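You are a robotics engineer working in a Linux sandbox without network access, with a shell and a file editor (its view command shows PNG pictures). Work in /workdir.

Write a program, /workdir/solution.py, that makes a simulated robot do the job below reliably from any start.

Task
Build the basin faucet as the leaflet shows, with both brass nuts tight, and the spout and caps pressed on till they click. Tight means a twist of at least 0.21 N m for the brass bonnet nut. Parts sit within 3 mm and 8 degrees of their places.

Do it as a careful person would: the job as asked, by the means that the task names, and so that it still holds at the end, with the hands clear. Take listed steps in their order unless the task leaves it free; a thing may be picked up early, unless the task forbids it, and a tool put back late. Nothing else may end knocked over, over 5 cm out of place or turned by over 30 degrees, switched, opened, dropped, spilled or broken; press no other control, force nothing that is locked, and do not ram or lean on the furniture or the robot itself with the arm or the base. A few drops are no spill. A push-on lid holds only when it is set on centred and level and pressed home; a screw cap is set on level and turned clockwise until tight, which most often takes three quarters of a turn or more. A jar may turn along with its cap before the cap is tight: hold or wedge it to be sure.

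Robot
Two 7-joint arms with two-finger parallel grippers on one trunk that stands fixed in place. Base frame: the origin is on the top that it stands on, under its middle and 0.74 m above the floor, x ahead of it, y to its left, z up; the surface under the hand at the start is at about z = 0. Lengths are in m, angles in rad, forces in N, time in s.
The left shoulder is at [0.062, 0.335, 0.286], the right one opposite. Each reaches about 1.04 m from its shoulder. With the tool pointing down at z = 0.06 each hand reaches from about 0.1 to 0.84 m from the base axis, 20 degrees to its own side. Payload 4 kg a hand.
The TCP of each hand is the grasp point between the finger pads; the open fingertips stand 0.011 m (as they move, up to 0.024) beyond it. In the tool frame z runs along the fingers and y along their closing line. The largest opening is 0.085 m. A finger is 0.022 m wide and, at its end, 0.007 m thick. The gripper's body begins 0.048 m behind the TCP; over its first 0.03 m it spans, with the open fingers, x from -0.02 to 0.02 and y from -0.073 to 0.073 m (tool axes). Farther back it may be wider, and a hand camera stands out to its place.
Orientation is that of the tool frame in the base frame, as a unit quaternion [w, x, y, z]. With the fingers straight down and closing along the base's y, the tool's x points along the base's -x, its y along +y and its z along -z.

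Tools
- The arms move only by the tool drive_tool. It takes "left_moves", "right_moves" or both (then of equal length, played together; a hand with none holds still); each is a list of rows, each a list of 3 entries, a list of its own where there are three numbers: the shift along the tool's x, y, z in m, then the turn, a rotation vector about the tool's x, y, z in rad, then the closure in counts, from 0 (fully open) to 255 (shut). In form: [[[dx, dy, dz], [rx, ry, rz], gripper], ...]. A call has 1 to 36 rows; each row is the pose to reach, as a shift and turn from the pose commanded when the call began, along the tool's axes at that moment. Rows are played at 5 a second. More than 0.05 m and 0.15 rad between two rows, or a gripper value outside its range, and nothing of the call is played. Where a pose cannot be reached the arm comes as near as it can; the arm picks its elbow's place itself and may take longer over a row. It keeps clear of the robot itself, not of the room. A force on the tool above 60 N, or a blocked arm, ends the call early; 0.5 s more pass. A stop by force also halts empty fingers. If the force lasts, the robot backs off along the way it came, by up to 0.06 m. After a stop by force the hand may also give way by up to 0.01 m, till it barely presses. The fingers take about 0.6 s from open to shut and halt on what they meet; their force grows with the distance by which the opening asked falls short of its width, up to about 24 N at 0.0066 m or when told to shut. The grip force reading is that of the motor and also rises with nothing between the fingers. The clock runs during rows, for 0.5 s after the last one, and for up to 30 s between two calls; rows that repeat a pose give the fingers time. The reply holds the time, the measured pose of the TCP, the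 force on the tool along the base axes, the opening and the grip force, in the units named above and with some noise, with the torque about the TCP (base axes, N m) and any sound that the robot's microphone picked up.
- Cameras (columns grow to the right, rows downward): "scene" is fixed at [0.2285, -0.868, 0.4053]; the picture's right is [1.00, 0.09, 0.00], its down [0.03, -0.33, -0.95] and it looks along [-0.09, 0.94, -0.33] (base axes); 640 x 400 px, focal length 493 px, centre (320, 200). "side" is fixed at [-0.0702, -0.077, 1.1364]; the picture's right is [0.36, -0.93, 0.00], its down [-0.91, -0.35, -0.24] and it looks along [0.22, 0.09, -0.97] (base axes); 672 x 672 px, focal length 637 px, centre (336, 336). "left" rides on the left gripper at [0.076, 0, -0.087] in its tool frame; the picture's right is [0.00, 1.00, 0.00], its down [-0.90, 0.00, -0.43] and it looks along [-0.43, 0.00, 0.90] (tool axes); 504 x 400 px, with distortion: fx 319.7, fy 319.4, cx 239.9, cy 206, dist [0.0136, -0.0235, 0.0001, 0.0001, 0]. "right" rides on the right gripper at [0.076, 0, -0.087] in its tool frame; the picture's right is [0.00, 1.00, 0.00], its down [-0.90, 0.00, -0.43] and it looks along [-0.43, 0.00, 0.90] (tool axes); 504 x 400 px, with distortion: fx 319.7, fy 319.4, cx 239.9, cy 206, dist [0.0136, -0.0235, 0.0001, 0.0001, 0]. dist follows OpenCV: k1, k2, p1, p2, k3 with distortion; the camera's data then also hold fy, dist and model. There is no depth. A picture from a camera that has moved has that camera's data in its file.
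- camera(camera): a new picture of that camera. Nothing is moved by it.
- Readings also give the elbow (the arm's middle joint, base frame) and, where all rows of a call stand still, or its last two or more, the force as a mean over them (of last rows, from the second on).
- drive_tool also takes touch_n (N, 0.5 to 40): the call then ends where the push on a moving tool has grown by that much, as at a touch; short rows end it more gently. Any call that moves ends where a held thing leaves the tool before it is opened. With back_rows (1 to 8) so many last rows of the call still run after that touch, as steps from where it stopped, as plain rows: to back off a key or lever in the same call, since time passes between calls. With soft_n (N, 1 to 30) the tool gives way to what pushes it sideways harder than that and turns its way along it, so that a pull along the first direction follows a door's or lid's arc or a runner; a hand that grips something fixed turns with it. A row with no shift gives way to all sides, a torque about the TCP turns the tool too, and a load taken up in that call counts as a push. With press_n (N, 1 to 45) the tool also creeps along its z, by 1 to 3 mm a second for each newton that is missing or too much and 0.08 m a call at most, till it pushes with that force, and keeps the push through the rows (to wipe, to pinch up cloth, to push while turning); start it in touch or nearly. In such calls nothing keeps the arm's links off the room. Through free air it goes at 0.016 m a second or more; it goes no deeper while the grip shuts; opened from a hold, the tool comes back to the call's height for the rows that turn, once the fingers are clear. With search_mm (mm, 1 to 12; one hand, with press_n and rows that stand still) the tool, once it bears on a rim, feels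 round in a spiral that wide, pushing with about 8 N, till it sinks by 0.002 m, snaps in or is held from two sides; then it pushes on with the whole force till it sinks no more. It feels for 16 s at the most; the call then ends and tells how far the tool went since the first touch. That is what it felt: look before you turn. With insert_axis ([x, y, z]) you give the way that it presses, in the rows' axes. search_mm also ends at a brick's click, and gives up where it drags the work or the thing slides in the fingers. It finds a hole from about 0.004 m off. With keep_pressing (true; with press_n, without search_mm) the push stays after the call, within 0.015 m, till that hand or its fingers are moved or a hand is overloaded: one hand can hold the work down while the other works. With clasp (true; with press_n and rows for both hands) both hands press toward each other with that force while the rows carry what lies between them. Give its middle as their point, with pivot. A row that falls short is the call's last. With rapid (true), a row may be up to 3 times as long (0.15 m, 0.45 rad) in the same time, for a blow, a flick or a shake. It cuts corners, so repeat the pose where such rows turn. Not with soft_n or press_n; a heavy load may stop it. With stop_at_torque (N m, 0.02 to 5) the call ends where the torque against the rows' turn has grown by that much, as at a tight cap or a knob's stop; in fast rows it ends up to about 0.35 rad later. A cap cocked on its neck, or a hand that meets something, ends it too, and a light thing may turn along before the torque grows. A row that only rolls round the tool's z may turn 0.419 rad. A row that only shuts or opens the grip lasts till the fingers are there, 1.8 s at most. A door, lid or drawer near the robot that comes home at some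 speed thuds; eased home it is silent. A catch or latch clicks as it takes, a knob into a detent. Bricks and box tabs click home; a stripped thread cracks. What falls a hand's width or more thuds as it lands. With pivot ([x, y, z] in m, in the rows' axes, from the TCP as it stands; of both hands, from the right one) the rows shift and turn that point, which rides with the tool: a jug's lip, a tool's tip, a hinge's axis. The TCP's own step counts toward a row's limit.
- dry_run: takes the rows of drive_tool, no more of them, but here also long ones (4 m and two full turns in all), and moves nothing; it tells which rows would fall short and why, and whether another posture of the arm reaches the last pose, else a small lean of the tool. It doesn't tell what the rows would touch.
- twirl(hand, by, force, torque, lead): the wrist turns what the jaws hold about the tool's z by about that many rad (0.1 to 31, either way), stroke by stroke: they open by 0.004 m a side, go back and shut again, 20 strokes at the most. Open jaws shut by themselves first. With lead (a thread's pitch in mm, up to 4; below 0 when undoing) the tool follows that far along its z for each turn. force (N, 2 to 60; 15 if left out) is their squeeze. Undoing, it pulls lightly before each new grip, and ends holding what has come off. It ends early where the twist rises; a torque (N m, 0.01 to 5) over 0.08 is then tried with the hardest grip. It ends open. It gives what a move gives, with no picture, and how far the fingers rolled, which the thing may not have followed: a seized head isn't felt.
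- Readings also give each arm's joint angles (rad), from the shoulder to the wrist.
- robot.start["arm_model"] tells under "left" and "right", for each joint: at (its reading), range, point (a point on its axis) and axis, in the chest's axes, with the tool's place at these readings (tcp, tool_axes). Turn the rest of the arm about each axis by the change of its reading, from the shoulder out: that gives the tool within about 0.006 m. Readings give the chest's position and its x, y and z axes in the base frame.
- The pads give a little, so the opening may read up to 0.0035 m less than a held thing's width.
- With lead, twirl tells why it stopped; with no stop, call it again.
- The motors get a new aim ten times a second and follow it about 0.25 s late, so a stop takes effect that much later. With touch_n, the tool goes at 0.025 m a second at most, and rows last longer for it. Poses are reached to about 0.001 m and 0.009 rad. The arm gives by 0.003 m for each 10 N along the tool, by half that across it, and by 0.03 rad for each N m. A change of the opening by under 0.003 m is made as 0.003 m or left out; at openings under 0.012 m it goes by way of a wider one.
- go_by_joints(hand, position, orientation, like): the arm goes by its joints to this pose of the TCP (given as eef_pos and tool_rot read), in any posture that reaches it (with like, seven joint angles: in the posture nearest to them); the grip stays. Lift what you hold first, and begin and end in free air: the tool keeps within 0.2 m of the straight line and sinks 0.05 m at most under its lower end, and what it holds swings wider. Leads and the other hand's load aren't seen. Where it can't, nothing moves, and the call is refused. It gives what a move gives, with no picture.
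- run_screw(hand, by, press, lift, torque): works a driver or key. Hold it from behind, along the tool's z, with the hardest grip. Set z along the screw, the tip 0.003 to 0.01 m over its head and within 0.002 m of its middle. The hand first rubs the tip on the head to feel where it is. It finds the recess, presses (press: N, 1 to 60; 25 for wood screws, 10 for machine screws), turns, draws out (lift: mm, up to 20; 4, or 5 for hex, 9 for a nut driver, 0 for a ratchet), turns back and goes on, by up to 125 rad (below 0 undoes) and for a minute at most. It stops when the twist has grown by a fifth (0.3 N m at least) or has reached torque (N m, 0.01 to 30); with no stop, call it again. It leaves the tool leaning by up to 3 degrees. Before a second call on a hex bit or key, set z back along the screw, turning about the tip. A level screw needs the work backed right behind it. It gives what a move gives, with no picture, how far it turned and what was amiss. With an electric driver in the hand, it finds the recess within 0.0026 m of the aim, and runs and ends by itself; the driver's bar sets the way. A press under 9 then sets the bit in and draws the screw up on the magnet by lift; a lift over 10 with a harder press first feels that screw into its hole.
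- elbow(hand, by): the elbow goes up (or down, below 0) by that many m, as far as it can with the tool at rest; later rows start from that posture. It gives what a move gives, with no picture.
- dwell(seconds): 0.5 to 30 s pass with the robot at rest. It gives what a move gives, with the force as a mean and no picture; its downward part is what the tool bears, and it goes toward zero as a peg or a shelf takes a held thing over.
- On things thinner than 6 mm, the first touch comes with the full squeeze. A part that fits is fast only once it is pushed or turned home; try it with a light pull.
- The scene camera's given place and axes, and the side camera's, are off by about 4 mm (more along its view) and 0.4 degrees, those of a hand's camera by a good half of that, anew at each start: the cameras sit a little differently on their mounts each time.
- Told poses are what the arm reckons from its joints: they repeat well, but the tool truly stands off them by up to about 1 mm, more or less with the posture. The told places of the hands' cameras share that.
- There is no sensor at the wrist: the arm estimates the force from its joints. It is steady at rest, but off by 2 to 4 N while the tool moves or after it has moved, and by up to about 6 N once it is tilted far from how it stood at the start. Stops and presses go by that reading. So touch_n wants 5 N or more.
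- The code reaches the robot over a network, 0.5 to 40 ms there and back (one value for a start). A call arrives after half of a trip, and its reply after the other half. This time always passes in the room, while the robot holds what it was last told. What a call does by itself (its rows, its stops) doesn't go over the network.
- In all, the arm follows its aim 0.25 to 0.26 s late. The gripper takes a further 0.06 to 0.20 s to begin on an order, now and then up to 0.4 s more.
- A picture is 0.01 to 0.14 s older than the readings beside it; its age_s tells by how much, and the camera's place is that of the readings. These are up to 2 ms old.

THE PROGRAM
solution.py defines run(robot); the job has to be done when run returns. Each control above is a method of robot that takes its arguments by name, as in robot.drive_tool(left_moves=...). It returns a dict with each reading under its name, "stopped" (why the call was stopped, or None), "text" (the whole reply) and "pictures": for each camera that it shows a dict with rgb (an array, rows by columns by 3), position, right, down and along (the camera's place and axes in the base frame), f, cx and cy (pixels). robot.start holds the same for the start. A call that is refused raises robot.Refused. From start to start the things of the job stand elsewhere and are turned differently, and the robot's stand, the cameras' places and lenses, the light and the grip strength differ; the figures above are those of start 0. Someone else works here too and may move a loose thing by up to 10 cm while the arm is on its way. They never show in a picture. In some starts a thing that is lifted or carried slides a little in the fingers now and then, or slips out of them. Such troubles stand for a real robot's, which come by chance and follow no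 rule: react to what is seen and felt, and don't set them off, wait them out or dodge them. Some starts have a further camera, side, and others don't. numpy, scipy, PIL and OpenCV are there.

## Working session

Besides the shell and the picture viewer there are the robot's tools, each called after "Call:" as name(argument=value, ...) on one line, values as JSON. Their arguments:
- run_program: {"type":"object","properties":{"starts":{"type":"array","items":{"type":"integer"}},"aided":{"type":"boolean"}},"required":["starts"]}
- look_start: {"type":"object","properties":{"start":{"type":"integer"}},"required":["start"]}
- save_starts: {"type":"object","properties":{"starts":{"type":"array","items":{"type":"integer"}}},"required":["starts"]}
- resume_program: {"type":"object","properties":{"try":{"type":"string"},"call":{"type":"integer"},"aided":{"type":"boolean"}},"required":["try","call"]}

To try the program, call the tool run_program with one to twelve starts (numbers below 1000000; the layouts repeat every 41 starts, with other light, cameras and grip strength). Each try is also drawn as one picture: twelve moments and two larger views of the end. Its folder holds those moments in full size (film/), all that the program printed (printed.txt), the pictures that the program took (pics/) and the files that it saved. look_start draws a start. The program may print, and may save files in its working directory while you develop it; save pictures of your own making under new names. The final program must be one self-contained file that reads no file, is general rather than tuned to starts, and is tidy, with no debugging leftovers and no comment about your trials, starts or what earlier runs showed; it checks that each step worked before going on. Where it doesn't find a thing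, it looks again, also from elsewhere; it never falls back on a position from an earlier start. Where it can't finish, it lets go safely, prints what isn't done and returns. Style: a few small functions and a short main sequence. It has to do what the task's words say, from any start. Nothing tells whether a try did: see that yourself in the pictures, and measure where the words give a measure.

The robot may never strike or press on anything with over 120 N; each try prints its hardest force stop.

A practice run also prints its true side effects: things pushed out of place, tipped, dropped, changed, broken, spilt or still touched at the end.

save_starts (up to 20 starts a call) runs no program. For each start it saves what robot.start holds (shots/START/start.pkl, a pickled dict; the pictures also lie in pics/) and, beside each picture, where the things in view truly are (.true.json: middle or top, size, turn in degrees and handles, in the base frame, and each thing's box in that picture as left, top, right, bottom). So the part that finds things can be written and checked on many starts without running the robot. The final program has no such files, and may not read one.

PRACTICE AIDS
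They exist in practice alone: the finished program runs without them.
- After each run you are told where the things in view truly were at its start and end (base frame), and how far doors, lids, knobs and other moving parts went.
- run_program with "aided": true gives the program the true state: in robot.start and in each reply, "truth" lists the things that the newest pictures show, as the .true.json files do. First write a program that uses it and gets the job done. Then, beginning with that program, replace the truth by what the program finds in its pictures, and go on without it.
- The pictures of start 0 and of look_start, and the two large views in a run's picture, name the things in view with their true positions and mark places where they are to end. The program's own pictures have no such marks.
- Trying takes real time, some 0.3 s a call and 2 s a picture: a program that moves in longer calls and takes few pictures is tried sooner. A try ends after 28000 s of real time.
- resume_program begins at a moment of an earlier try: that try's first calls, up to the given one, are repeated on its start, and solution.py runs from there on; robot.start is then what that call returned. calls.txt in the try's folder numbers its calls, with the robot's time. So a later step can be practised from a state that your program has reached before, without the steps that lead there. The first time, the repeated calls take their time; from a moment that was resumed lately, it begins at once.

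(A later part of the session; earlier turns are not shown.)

View /workdir/out/a.png

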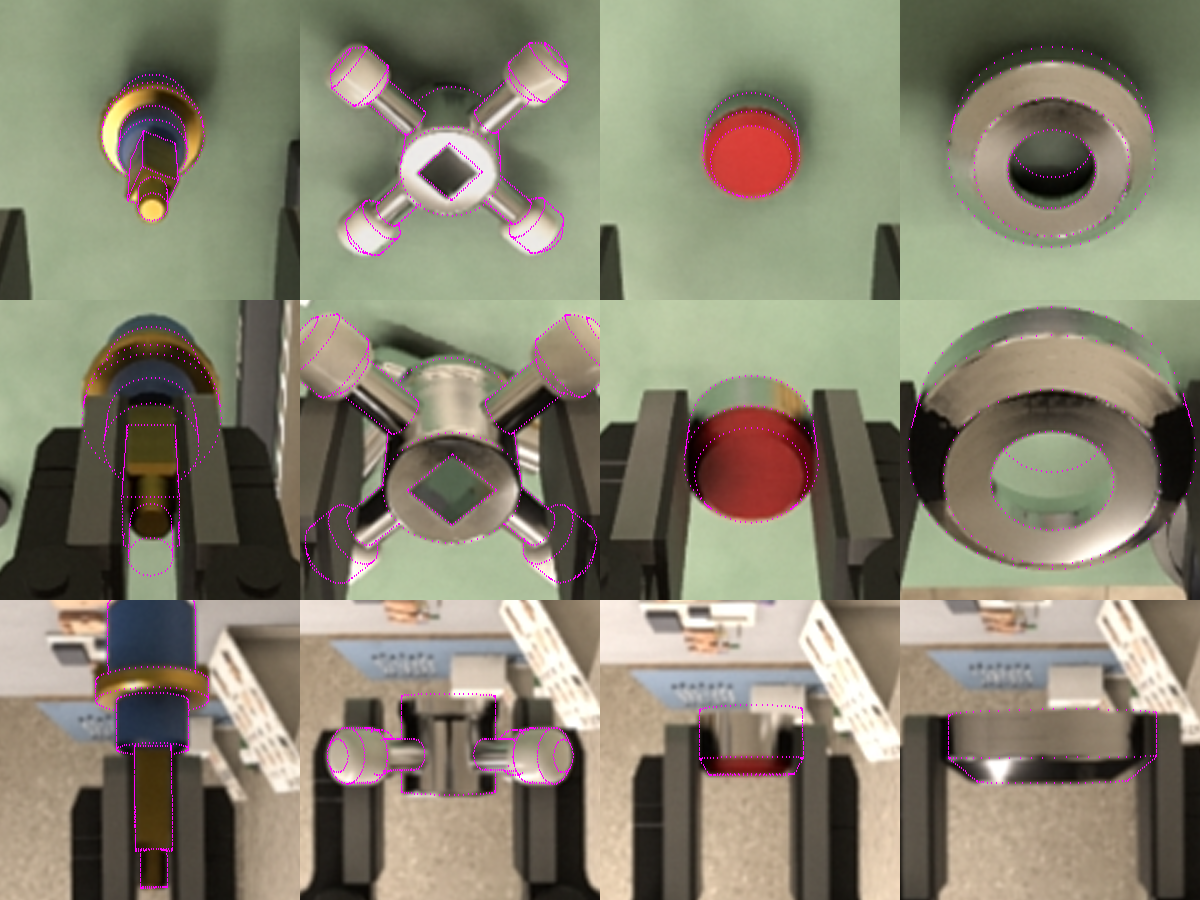

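View /workdir/out/c.png

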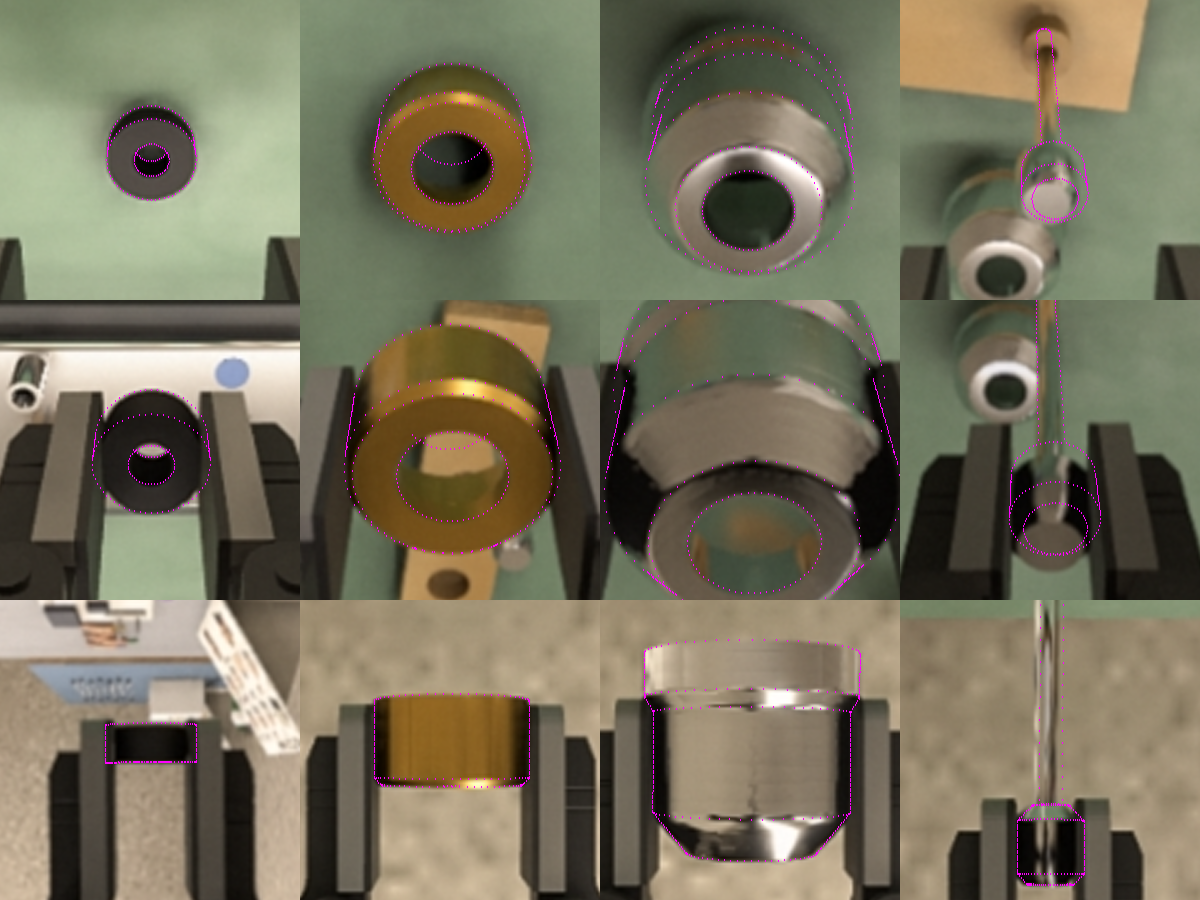

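```bash
cd /workdir && ls -la . src dev tools runs out | head -120
```

```text
.:
total 52
drwxr-xr-x 10 agent agent 4096 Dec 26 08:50 .
drwxr-xr-x 22 root  root  4096 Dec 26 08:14 ..
drwxr-xr-x  2 agent agent 4096 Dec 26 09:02 dev
drwxr-xr-x  2 agent agent 4096 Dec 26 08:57 out
drwxr-xr-x  2 agent agent 4096 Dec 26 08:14 pics
drwxr-xr-x 11 agent agent 4096 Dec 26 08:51 runs
drwxr-xr-x 46 agent agent 4096 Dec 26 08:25 shots
-rw-r--r--  1 agent agent 7253 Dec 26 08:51 solution.py
drwxr-xr-x  2 agent agent 4096 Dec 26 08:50 src
drwxr-xr-x  3 agent agent 4096 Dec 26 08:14 start0
drwxr-xr-x  2 agent agent 4096 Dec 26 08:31 tools

dev:
total 60
drwxr-xr-x  2 agent agent 4096 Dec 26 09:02 .
drwxr-xr-x 10 agent agent 4096 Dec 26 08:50 ..
-rw-r--r--  1 agent agent 1025 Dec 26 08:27 e1.py
-rw-r--r--  1 agent agent 2243 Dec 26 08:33 e2.py
-rw-r--r--  1 agent agent  550 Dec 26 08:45 e3.py
-rw-r--r--  1 agent agent 1572 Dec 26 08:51 e4.py
-rw-r--r--  1 agent agent 5681 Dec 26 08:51 lib0.py
-rw-r--r--  1 agent agent 1284 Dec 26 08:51 m1.py
-rw-r--r--  1 agent agent 1783 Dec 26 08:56 m2.py
-rw-r--r--  1 agent agent 1220 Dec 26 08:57 m3.py
-rw-r--r--  1 agent agent 1203 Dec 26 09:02 m4.py
-rw-r--r--  1 agent agent 3335 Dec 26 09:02 m5.py
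-rw-r--r--  1 agent agent 4617 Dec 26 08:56 measure.py

out:
total 30308
drwxr-xr-x  2 agent agent    4096 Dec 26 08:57 .
drwxr-xr-x 10 agent agent    4096 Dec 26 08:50 ..
-rw-r--r--  1 agent agent    2865 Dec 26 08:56 D0.pkl
-rw-r--r--  1 agent agent     690 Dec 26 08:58 D1.pkl
-rw-r--r--  1 agent agent 1321637 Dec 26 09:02 a.png
-rw-r--r--  1 agent agent  613760 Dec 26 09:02 b.png
-rw-r--r--  1 agent agent 1190129 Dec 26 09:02 c.png
-rw-r--r--  1 agent agent 3877421 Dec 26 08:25 side0.png
-rw-r--r--  1 agent agent 4010297 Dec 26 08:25 side12.png
-rw-r--r--  1 agent agent 3970588 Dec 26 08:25 side18.png
-rw-r--r--  1 agent agent 3869990 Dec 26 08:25 side24.png
-rw-r--r--  1 agent agent 3984658 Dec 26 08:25 side30.png
-rw-r--r--  1 agent agent 4047413 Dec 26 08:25 side36.png
-rw-r--r--  1 agent agent 4115921 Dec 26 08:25 side6.png

runs:
total 44
drwxr-xr-x 11 agent agent 4096 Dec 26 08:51 .
drwxr-xr-x 10 agent agent 4096 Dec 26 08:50 ..
drwxr-xr-x  3 agent agent 4096 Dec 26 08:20 002_start1
drwxr-xr-x  4 agent agent 4096 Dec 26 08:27 005_start0
drwxr-xr-x  4 agent agent 4096 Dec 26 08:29 006_start0
drwxr-xr-x  4 agent agent 4096 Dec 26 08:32 007_start0
drwxr-xr-x  4 agent agent 4096 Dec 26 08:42 008_start0
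drwxr-xr-x  4 agent agent 4096 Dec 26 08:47 009_start12
drwxr-xr-x  4 agent agent 4096 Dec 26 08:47 009_start14
drwxr-xr-x  4 agent agent 4096 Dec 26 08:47 009_start40
drwxr-xr-x  4 agent agent 4096 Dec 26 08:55 010_start0

src:
total 16
drwxr-xr-x  2 agent agent 4096 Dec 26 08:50 .
drwxr-xr-x 10 agent agent 4096 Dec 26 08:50 ..
-rw-r--r--  1 agent agent 5869 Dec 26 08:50 a_geometry.py

tools:
total 24
drwxr-xr-x  2 agent agent 4096 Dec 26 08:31 .
drwxr-xr-x 10 agent agent 4096 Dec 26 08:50 ..
-rw-r--r--  1 agent agent  789 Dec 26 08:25 ranges.py
-rw-r--r--  1 agent agent  953 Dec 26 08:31 reach.py
-rw-r--r--  1 agent agent  384 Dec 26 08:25 sheet.py
-rw-r--r--  1 agent agent  604 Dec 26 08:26 truth.py
```

```bash
cd /workdir && cat src/a_geometry.py && cat dev/lib0.py
```

```text
"""Builds the basin faucet as its leaflet shows.

The hand cameras find the faucet body and its parts by matching solid models to edges and
colours. Each part is looked at before the grasp, in the fingers, and in its place.
"""
import itertools
from dataclasses import dataclass, field

import cv2
import numpy as np
from scipy.spatial.transform import Rotation

MM = 0.001
X, Y, Z = np.eye(3)


class Trouble(Exception):
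    """A step did not work."""


# ---------------------------------------------------------------- poses (4 x 4 matrices)

def pose(place=(0, 0, 0), turn=(0, 0, 0)):
    T = np.eye(4)
    T[:3, :3] = cv2.Rodrigues(np.asarray(turn, float))[0]
    T[:3, 3] = place
    return T


def pose_of_axes(place, *axes):
    T = pose(place)
    T[:3, :3] = Rotation.from_matrix(np.column_stack(axes)).as_matrix()
    return T


def inverse(T):
    return np.linalg.inv(T)


def carry(T, points):
    return points @ T[:3, :3].T + T[:3, 3]


def shifted(T, by):
    return pose(by) @ T


def nudged(T, change):
    """T shifted by change[:3] and turned about its own origin by change[3:], in outer axes."""
    return pose(T[:3, 3] + change[:3], change[3:]) @ shifted(T, -T[:3, 3])


def turn_of(T):
    return Rotation.from_matrix(T[:3, :3]).as_rotvec()


def unit(v):
    return v / np.maximum(np.linalg.norm(v, axis=-1, keepdims=True), 1e-12)


def bearing(v):
    return np.arctan2(v[1], v[0])


def angle_between(a, b):
    return np.arccos(np.clip(unit(a) @ unit(b), -1, 1))


def wrapped(angle, period=2 * np.pi):
    return (angle + period / 2) % period - period / 2


def apart(a, b):
    """Level distance between two poses."""
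    return np.linalg.norm(a[:2, 3] - b[:2, 3])


# ---------------------------------------------------------------- solid models (given in mm)

def line_points(a, b, step):
    n = int(np.clip(np.linalg.norm(b - a) / step, 1, 40))
    return a + (b - a) * ((np.arange(n) + 0.5) / n)[:, None], np.tile(unit(b - a), (n, 1))


def ring_points(radius, height, step):
    a = np.linspace(0, 2 * np.pi, int(np.clip(2 * np.pi * radius / step, 8, 64)), endpoint=False)
    return (np.column_stack([radius * np.cos(a), radius * np.sin(a), np.full_like(a, height)]),
            np.column_stack([-np.sin(a), np.cos(a), 0 * a]))


class Turned:
    """A solid of revolution with (radius, height) corners, from its foot up."""

    def __init__(self, paint, corners, bore=0.0, place=(0, 0, 0), turn=(0, 0, 0)):
        self.paint, self.bore = paint, bore * MM
        self.corners = np.array(corners) * MM
        self.frame = pose(np.array(place) * MM, turn)

    def holds(self, p, slack):
        r, (radii, heights) = np.hypot(p[..., 0], p[..., 1]), self.corners.T
        return ((p[..., 2] > heights[0] - slack) & (p[..., 2] < heights[-1] + slack)
                & (r < np.interp(p[..., 2], heights, radii) + slack) & (r > self.bore - slack * (self.bore > 0)))

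    def edges(self, eye, step):
        lines = [ring_points(r, z, step) for r, z in self.corners]
        if self.bore:
            lines += [ring_points(self.bore, z, step) for z in self.corners[[0, -1], 1]]
        for (r0, z0), (r1, z1) in zip(self.corners, self.corners[1:]):
            grazing = (r0 + (eye[2] - z0) * (r1 - r0) / (z1 - z0)) / (np.hypot(*eye[:2]) + 1e-9)
            if abs(grazing) < 1 and z1 - z0 > step:
                for a in bearing(eye) + np.array([-1, 1]) * np.arccos(grazing):
                    out = np.array([np.cos(a), np.sin(a), 0])
                    lines.append(line_points(r0 * out + z0 * Z, r1 * out + z1 * Z, step))
        return lines

    def skin(self, step):
        path = np.vstack([[self.bore, self.corners[0, 1]], self.corners, [self.bore, self.corners[-1, 1]]])
        spots = np.vstack([line_points(a, b, step)[0] for a, b in zip(path, path[1:])])
        return np.vstack([ring_points(r, z, step)[0] for r, z in spots])


class Block:
    """A box of the given length and width, between two heights."""

    def __init__(self, paint, length, width, foot, top, place=(0, 0)):
        self.paint = paint
        self.half = np.array([length, width, top - foot]) * MM / 2
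        self.frame = pose(np.array([*place, (foot + top) / 2]) * MM)
        self.vertices = np.array(list(itertools.product((-1, 1), repeat=3))) * self.half

    def holds(self, p, slack):
        return (np.abs(p) < self.half + slack).all(axis=-1)

    def edges(self, eye, step):
        return [line_points(a, b, step) for a, b in itertools.combinations(self.vertices, 2) if (a != b).sum() == 1]

    def skin(self, step):
        grids = [line_points(np.array([-h]), np.array([h]), step)[0][:, 0] for h in self.half]
        faces = [[[-h, h] if i == k else grids[i] for i in range(3)] for k, h in enumerate(self.half)]
        return np.array([p for face in faces for p in itertools.product(*face)])


def inside(shape, points, slack=0.0):
    return np.any([s.holds(carry(inverse(s.frame), points), slack) for s in shape], axis=0)


def in_sight(shape, points, eye):
    along = np.geomspace(0.7 * MM, 0.12, 26)[:, None, None]
    return ~inside(shape, points + along * unit(eye - points), -0.15 * MM).any(axis=0)


def outline(shape, eye, step, screens=()):
    """Points on the edges of a shape that show from eye, and the edges' directions there."""
    points, ways = [], []
    for s in shape:
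        for p, w in s.edges(carry(inverse(s.frame), eye), step):
            points.append(carry(s.frame, p))
            ways.append(w @ s.frame[:3, :3].T)
    points, ways = np.vstack(points), np.vstack(ways)
    seen = in_sight([*shape, *screens], points, eye)
    return points[seen], ways[seen]


def surface(shape, step):
    """Points all over a shape, and their paints."""
    skins = [carry(s.frame, s.skin(step)) for s in shape]
    return np.vstack(skins), np.repeat([s.paint for s in shape], [len(p) for p in skins])
import numpy as np, cv2, pickle, time
from scipy.spatial.transform import Rotation as Rot

def quat_to_mat(q): return Rot.from_quat([q[1],q[2],q[3],q[0]]).as_matrix()
def mat_to_quat(R):
    x,y,z,w=Rot.from_matrix(R).as_quat(); return [w,x,y,z]
def rz(a): return Rot.from_rotvec([0,0,a]).as_matrix()
def unit(v): v=np.asarray(v,float); return v/np.linalg.norm(v)
DOWN=np.diag([-1.,1,-1])
def down(yaw): return rz(yaw)@DOWN
CAM_P=np.array([0.076,0,-0.087])
CAM_R=np.array([[0,1,0],[-0.9023,0,-0.4312],[-0.4312,0,0.9023]]).T   # columns right, down, along
def cam_pose(eye,target,right):
    al=unit(np.asarray(target)-eye); r=np.asarray(right,float); r=unit(r-al*(r@al)); d=np.cross(al,r)
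    R=np.column_stack([r,d,al])@CAM_R.T
    R=Rot.from_matrix(R).as_matrix()
    return np.asarray(eye)-R@CAM_P,R
SHOTS=[]
class Arm:
    def __init__(s,robot,side):
        s.robot=robot; s.side=side; s.grip=0; s.read(robot.start)
    def read(s,r):
        s.r=r; s.p=np.array(r[s.side+'_eef_pos']); s.R=quat_to_mat(r[s.side+'_tool_rot'])
        s.f=np.array(r[s.side+'_force']); s.t=np.array(r[s.side+'_torque']); s.open=r[s.side+'_opening']; s.q=np.array(r[s.side+'_joint angles'])
        return r
    def rows(s,p,R,step=0.04,astep=0.13,grip=None):
        d=s.R.T@(np.asarray(p)-s.p); w=Rot.from_matrix(s.R.T@R).as_rotvec()
        n=max(1,int(np.ceil(max(np.linalg.norm(d)/step,np.linalg.norm(w)/astep))))
        g=s.grip if grip is None else grip
        return [[(d*k/n).tolist(),(w*k/n).tolist(),g] for k in range(1,n+1)]
    def drive(s,rows,**kw):
        r=s.robot.drive_tool(**{s.side+'_moves':rows},**kw); s.grip=rows[-1][2]; return s.read(r)
    def move(s,p,R=None,step=0.04,astep=0.13,grip=None,**kw):
        R=s.R if R is None else R
        while True:
            rows=s.rows(p,R,step,astep,grip)
            r=s.drive(rows[:36],**kw)
            if len(rows)<=36 or r['stopped']: return r
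    def fingers(s,g,n=1): return s.drive([[[0,0,0],[0,0,0],g]]*n)
    def joints(s,p,R,like=None):
        kw={} if like is None else {'like':list(map(float,like))}
        return s.read(s.robot.go_by_joints(hand=s.side,position=list(map(float,p)),orientation=mat_to_quat(R),**kw))
    def look(s,tag='',cam=None):
        r=s.robot.camera(camera=cam or s.side)
        pic=r['pictures'][cam or s.side]
        SHOTS.append(dict(tag=tag,pic=dict(pic),p=s.p,R=s.R,open=s.open,truth=r.get('truth')))
        return pic
def save():
    pickle.dump(SHOTS,open('shots.pkl','wb'))
def say(a,r,tag=''):
    print(tag,'t',r['clock'],'p',a.p,'f',a.f,'tq',a.t,'open',a.open,'stop',r['stopped'])

class Kin:
    def __init__(s,start,side):
        m=start['arm_model'][side]; o=np.array(start['chest position'])
        s.at=np.array(m['at']); s.lim=np.array(m['range']); s.pt=np.array(m['point'])+o
        s.ax=np.array([unit(a) for a in m['axis']]); s.tcp=np.array(m['tcp'])+o
        s.R0=Rot.from_matrix(np.array(m['tool_axes']).T).as_matrix()
    def fk(s,q):
        R=np.eye(3); t=np.zeros(3); P=[];A=[]
        Rs=Rot.from_rotvec(s.ax*(q-s.at)[:,None]).as_matrix()
        for i in range(7):
            P.append(R@s.pt[i]+t); A.append(R@s.ax[i])
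            t=t+R@(s.pt[i]-Rs[i]@s.pt[i]); R=R@Rs[i]
        return R@s.tcp+t,R@s.R0,np.array(P),np.array(A)
    def ik(s,p,R,q3=0.0):
        w=p-0.3095*R[:,2]-s.pt[1]
        az=np.arctan2(w[1],w[0]); d=np.linalg.norm(w); a,b=0.4208,0.3143
        c=(d*d-a*a-b*b)/(2*a*b)
        if abs(c)>0.999: return None
        q4=np.arccos(c); q2=np.arctan2(np.hypot(w[0],w[1]),w[2])-np.arctan2(b*np.sin(q4),a+b*np.cos(q4))
        q=np.array([az*s.ax[0][2],q2,0,q4,0,0,0])
        _,R1,P,A=s.fk(q)
        # wrist: rotation about A[4],A[5],A[6]
        z=R[:,2]; f=unit(P[5]-P[4]); 
        best=None
        for sg in (1,):
            n=unit(np.cross(f,z))
            q[4]=np.arctan2(np.cross(A[5],n)@A[4],A[5]@n); q[5]=np.arccos(np.clip(f@z,-1,1))
            if abs(q[4])>2.0: q[4]-=np.pi*np.sign(q[4]); q[5]*=-1
            _,R2,_,A2=s.fk(q)
            q[6]=np.arctan2(np.cross(R2[:,0],R[:,0])@A2[6],R2[:,0]@R[:,0])
        for it in range(8):
            p1,R1,P,A=s.fk(q)
            e=np.r_[p-p1,Rot.from_matrix(R@R1.T).as_rotvec()]
            if np.abs(e).max()<2e-4: break
            J=np.vstack([np.cross(A,p1-P).T,A.T]); J[:,2]=0
            q=q+np.clip(J.T@np.linalg.solve(J@J.T+1e-6*np.eye(6),e),-.3,.3)
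        else: return None
        q[6]=(q[6]+np.pi)%(2*np.pi)-np.pi
        return q
    def margin(s,q): return np.minimum(q-s.lim[:,0],s.lim[:,1]-q)

def goto(a,p,R):
    k=Kin(a.robot.start,a.side); q=k.ik(np.asarray(p,float),R)
    if q is None: print('no ik',a.side,p); return a.joints(p,R)
    r=a.joints(p,R,like=q)
    if np.abs(a.q-q).max()>0.2: print('posture differs',np.round(q,2),a.q)
    return r
def count(w): return int(np.clip(round(255*(1-w/0.085)),0,255))

def follow(a,p,R,step=0.045,astep=0.14):
    k=Kin(a.robot.start,a.side); q=k.ik(np.asarray(p,float),R)
    if q is None: print('no ik',a.side,p); return a.r
    path=[k.fk(a.q+(q-a.q)*t)[:2] for t in np.linspace(0,1,200)]
    d=np.array([max(np.linalg.norm(u[0]-v[0])/step,Rot.from_matrix(u[1].T@v[1]).magnitude()/astep) for u,v in zip(path,path[1:])]).cumsum()
    n=int(np.ceil(d[-1]*1.08)); idx=np.searchsorted(d,np.linspace(0,d[-1],n+1)[1:]-1e-9)+1
    way=[path[i] for i in idx[:-1]]+[(np.asarray(p,float),R)]
    t0=a.r['clock']
    while way:
        rows=[]
        while way and len(rows)<36:
            w=Rot.from_matrix(a.R.T@way[0][1]).as_rotvec()
            if np.linalg.norm(w)>2.8: break
            rows.append([(a.R.T@(way.pop(0)[0]-a.p)).tolist(),w.tolist(),a.grip])
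        r=a.drive(rows)
    a.move(p,R)
    return r
```

```bash
cd /workdir && cat dev/measure.py tools/truth.py
```

```text
import sys,pickle; sys.path[:0]=['/workdir/src','/workdir/tools']
from a_geometry import *
from scipy.optimize import least_squares
from scipy.ndimage import map_coordinates
class V:
    def __init__(s,sh):
        p=s.pic=sh['pic']; s.told=pose_of_axes(p['position'],p['right'],p['down'],p['along']); s.tool=pose_of_axes(sh['p'],*sh['R'].T); s.open=sh['open']; s.tag=sh['tag']
        s.im=cv2.GaussianBlur(p['rgb'].astype(np.float32),(0,0),0.6)
    def proj(s,C,P):
        c=carry(C,P); xy=c[:,:2]/c[:,2:]; r2=(xy**2).sum(1,keepdims=True); k=s.pic['dist']
        return xy*(1+k[0]*r2+k[1]*r2*r2)*[s.pic['f'],s.pic['fy']]+[s.pic['cx'],s.pic['cy']]
def find_edges(v,uv,n,reach):
    t=np.arange(-reach-1,reach+1.01,0.25); xy=(uv[:,None]+t[None,:,None]*n[:,None]).astype(np.float32)
    pr=np.stack([map_coordinates(v.im[...,c],[xy[...,1],xy[...,0]],order=3,mode='nearest') for c in range(3)],-1)
    g=np.linalg.norm(pr[:,4:]-pr[:,:-4],axis=-1); t=t[2:-2]
    pk=(g[:,1:-1]>=g[:,:-2])&(g[:,1:-1]>=g[:,2:]); sc=np.where(pk,np.sqrt(g[:,1:-1])*np.exp(-0.5*(t[1:-1]/reach)**2*2),0)
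    i=sc.argmax(1)+1; k=np.arange(len(i)); a,b,c=g[k,i-1],g[k,i],g[k,i+1]
    off=t[i]+0.25*0.5*(a-c)/np.minimum(a-2*b+c,-1e-6)
    return off,np.where(sc.max(1)>0,b*b/(b*b+100),0)
def raw(shape,eye,step):
    P=[];W=[]
    for s in shape:
        for p,w in s.edges(carry(inverse(s.frame),eye),step): P.append(carry(s.frame,p)); W.append(w@s.frame[:3,:3].T)
    return np.vstack(P),np.vstack(W)
def tipz(w): return 0.011+0.0135*np.sqrt(max(0,1-((w+0.0)/0.0852)**2))**1.0
def finger_mask(v,grow=0.002):
    m=np.ones(v.im.shape[:2],np.uint8); C=inverse(v.told)@v.tool; w=v.open*500; t=tipz(v.open)*1000
    for s in(-1,1):
        for b in (Block('',22,7,t-38,t,(0,s*(w+3.5))),Block('',22,7,t-38,t-6,(0,s*(w+10))),Block('',30,30,t-75,t-36,(0,s*(w+16)))):
            P=carry(b.frame,b.vertices+np.sign(b.vertices)*grow); cv2.fillConvexPoly(m,cv2.convexHull(v.proj(C,P).astype(np.int32)),0)
    return m
def gn(items,D,sig,reaches=(8,5,3,2,1.5,1.5,1.5),step=0.0015,verbose=True):
    """items: list of (view, f(D)->(shape, camera_from_model), mask)"""
    keys=list(sig); D=dict(D); D0=dict(D)
    for reach in reaches:
        A=[];b=[];n_ok=0
        for v,f,mask in items:
            sh,C=f(D); eye=inverse(C)[:3,3]; P,W=raw(sh,eye,step); uv=v.proj(C,P)
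            ok=in_sight(sh,P,eye)&(uv[:,0]>4)&(uv[:,0]<499)&(uv[:,1]>4)&(uv[:,1]<395)&(carry(C,P)[:,2]>0.02)
            if mask is not None: ok[ok]=mask[uv[ok,1].astype(int),uv[ok,0].astype(int)]>0
            if not ok.any(): continue
            t=unit(v.proj(C,P+W*1e-4)-uv)[ok]; n=np.c_[-t[:,1],t[:,0]]
            off,w=find_edges(v,uv[ok],n,reach); w=np.sqrt(w/(1+(off/(0.3*reach))**2)**2)
            J=np.zeros((ok.sum(),len(keys)))
            for i,k in enumerate(keys):
                d=dict(D); d[k]+=1e-5*sig[k]; sh2,C2=f(d); P2,_=raw(sh2,inverse(C2)[:3,3],step) if k[0]!='_' else (P,0)
                if len(P2)==len(P): J[:,i]=((v.proj(C2,P2)-uv)[ok]*n).sum(1)/1e-5
            A.append(J*w[:,None]); b.append(off*w)
        A=np.vstack(A)/0.5; b=np.concatenate(b)/0.5; x=np.array([(D[k]-D0[k])/sig[k] for k in keys])
        H=np.linalg.inv(A.T@A+np.eye(len(keys))); dx=H@(A.T@b-x)
        for k,d in zip(keys,dx): D[k]+=d*sig[k]
    if verbose: print('rms',np.sqrt((b**2).mean())*.5,' '.join('%s=%.2f(%.2f)'%(k,D[k],np.sqrt(H[i,i])*sig[k]) for i,k in enumerate(keys)))
    return D
def six(D,p): return pose(np.array([D.get(p+k,0) for k in'xyz'])*MM,np.radians([D.get(p+k,0) for k in'abc']))
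def draw(v,sh,C,k=2,step=0.002,box=None):
    P,W=outline(sh,inverse(C)[:3,3],step); uv=v.proj(C,P)
    im=cv2.resize(v.pic['rgb'][:,:,::-1],None,fx=k,fy=k,interpolation=cv2.INTER_CUBIC)
    for u in (uv+.5)*k-.5:
        if 0<=u[0]<im.shape[1]-1 and 0<=u[1]<im.shape[0]-1: im[int(u[1]+.5),int(u[0]+.5)]=(255,0,255); im[int(u[1]+.5)-1,int(u[0]+.5)]=(255,0,255)
    if box:
        c=np.clip((uv.mean(0)*k).astype(int),box//2,np.array(im.shape[1::-1])-box//2); im=im[c[1]-box//2:c[1]+box//2,c[0]-box//2:c[0]+box//2]
    return im
def mount(start,side):
    q=start[side+'_tool_rot']; T=pose(start[side+'_eef_pos'],Rotation.from_quat([*q[1:],q[0]]).as_rotvec()); p=start['pictures'][side]
    return inverse(T)@pose_of_axes(p['position'],p['right'],p['down'],p['along'])
def load(run,sides,start=0):
    st=pickle.load(open(f'/workdir/shots/{start}/start.pkl','rb')); out=[]
    for sh in pickle.load(open(f'/workdir/runs/{run}/shots.pkl','rb')):
        v=V(sh); v.side=sides(len(out),sh); v.tool=v.told@inverse(mount(st,v.side)); v.sh=sh; out.append(v)
    return out
import json,glob,pickle,numpy as np,collections
def truth(s):
    th={}
    for f in glob.glob(f'/workdir/shots/{s}/pics/*.true.json'):
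        for t in json.load(open(f))['things']:
            th[(t['name'],tuple(t['centre']))]=t
    return list(th.values())
if __name__=='__main__':
  for s in range(44):
    T=truth(s)
    sp=[t for t in T if t['name']=='chrome spout'][0]
    odd=[(t['name'],t['centre'],t['tilt']) for t in T if t['name'] not in('chrome spout','drain lift rod') and (t['tilt']>0 or abs(t['foot_top_z'][0])>0.001)]
    print(s,sp['centre'],sp['yaw'],sp['tilt'],sp['foot_top_z'],odd)
```

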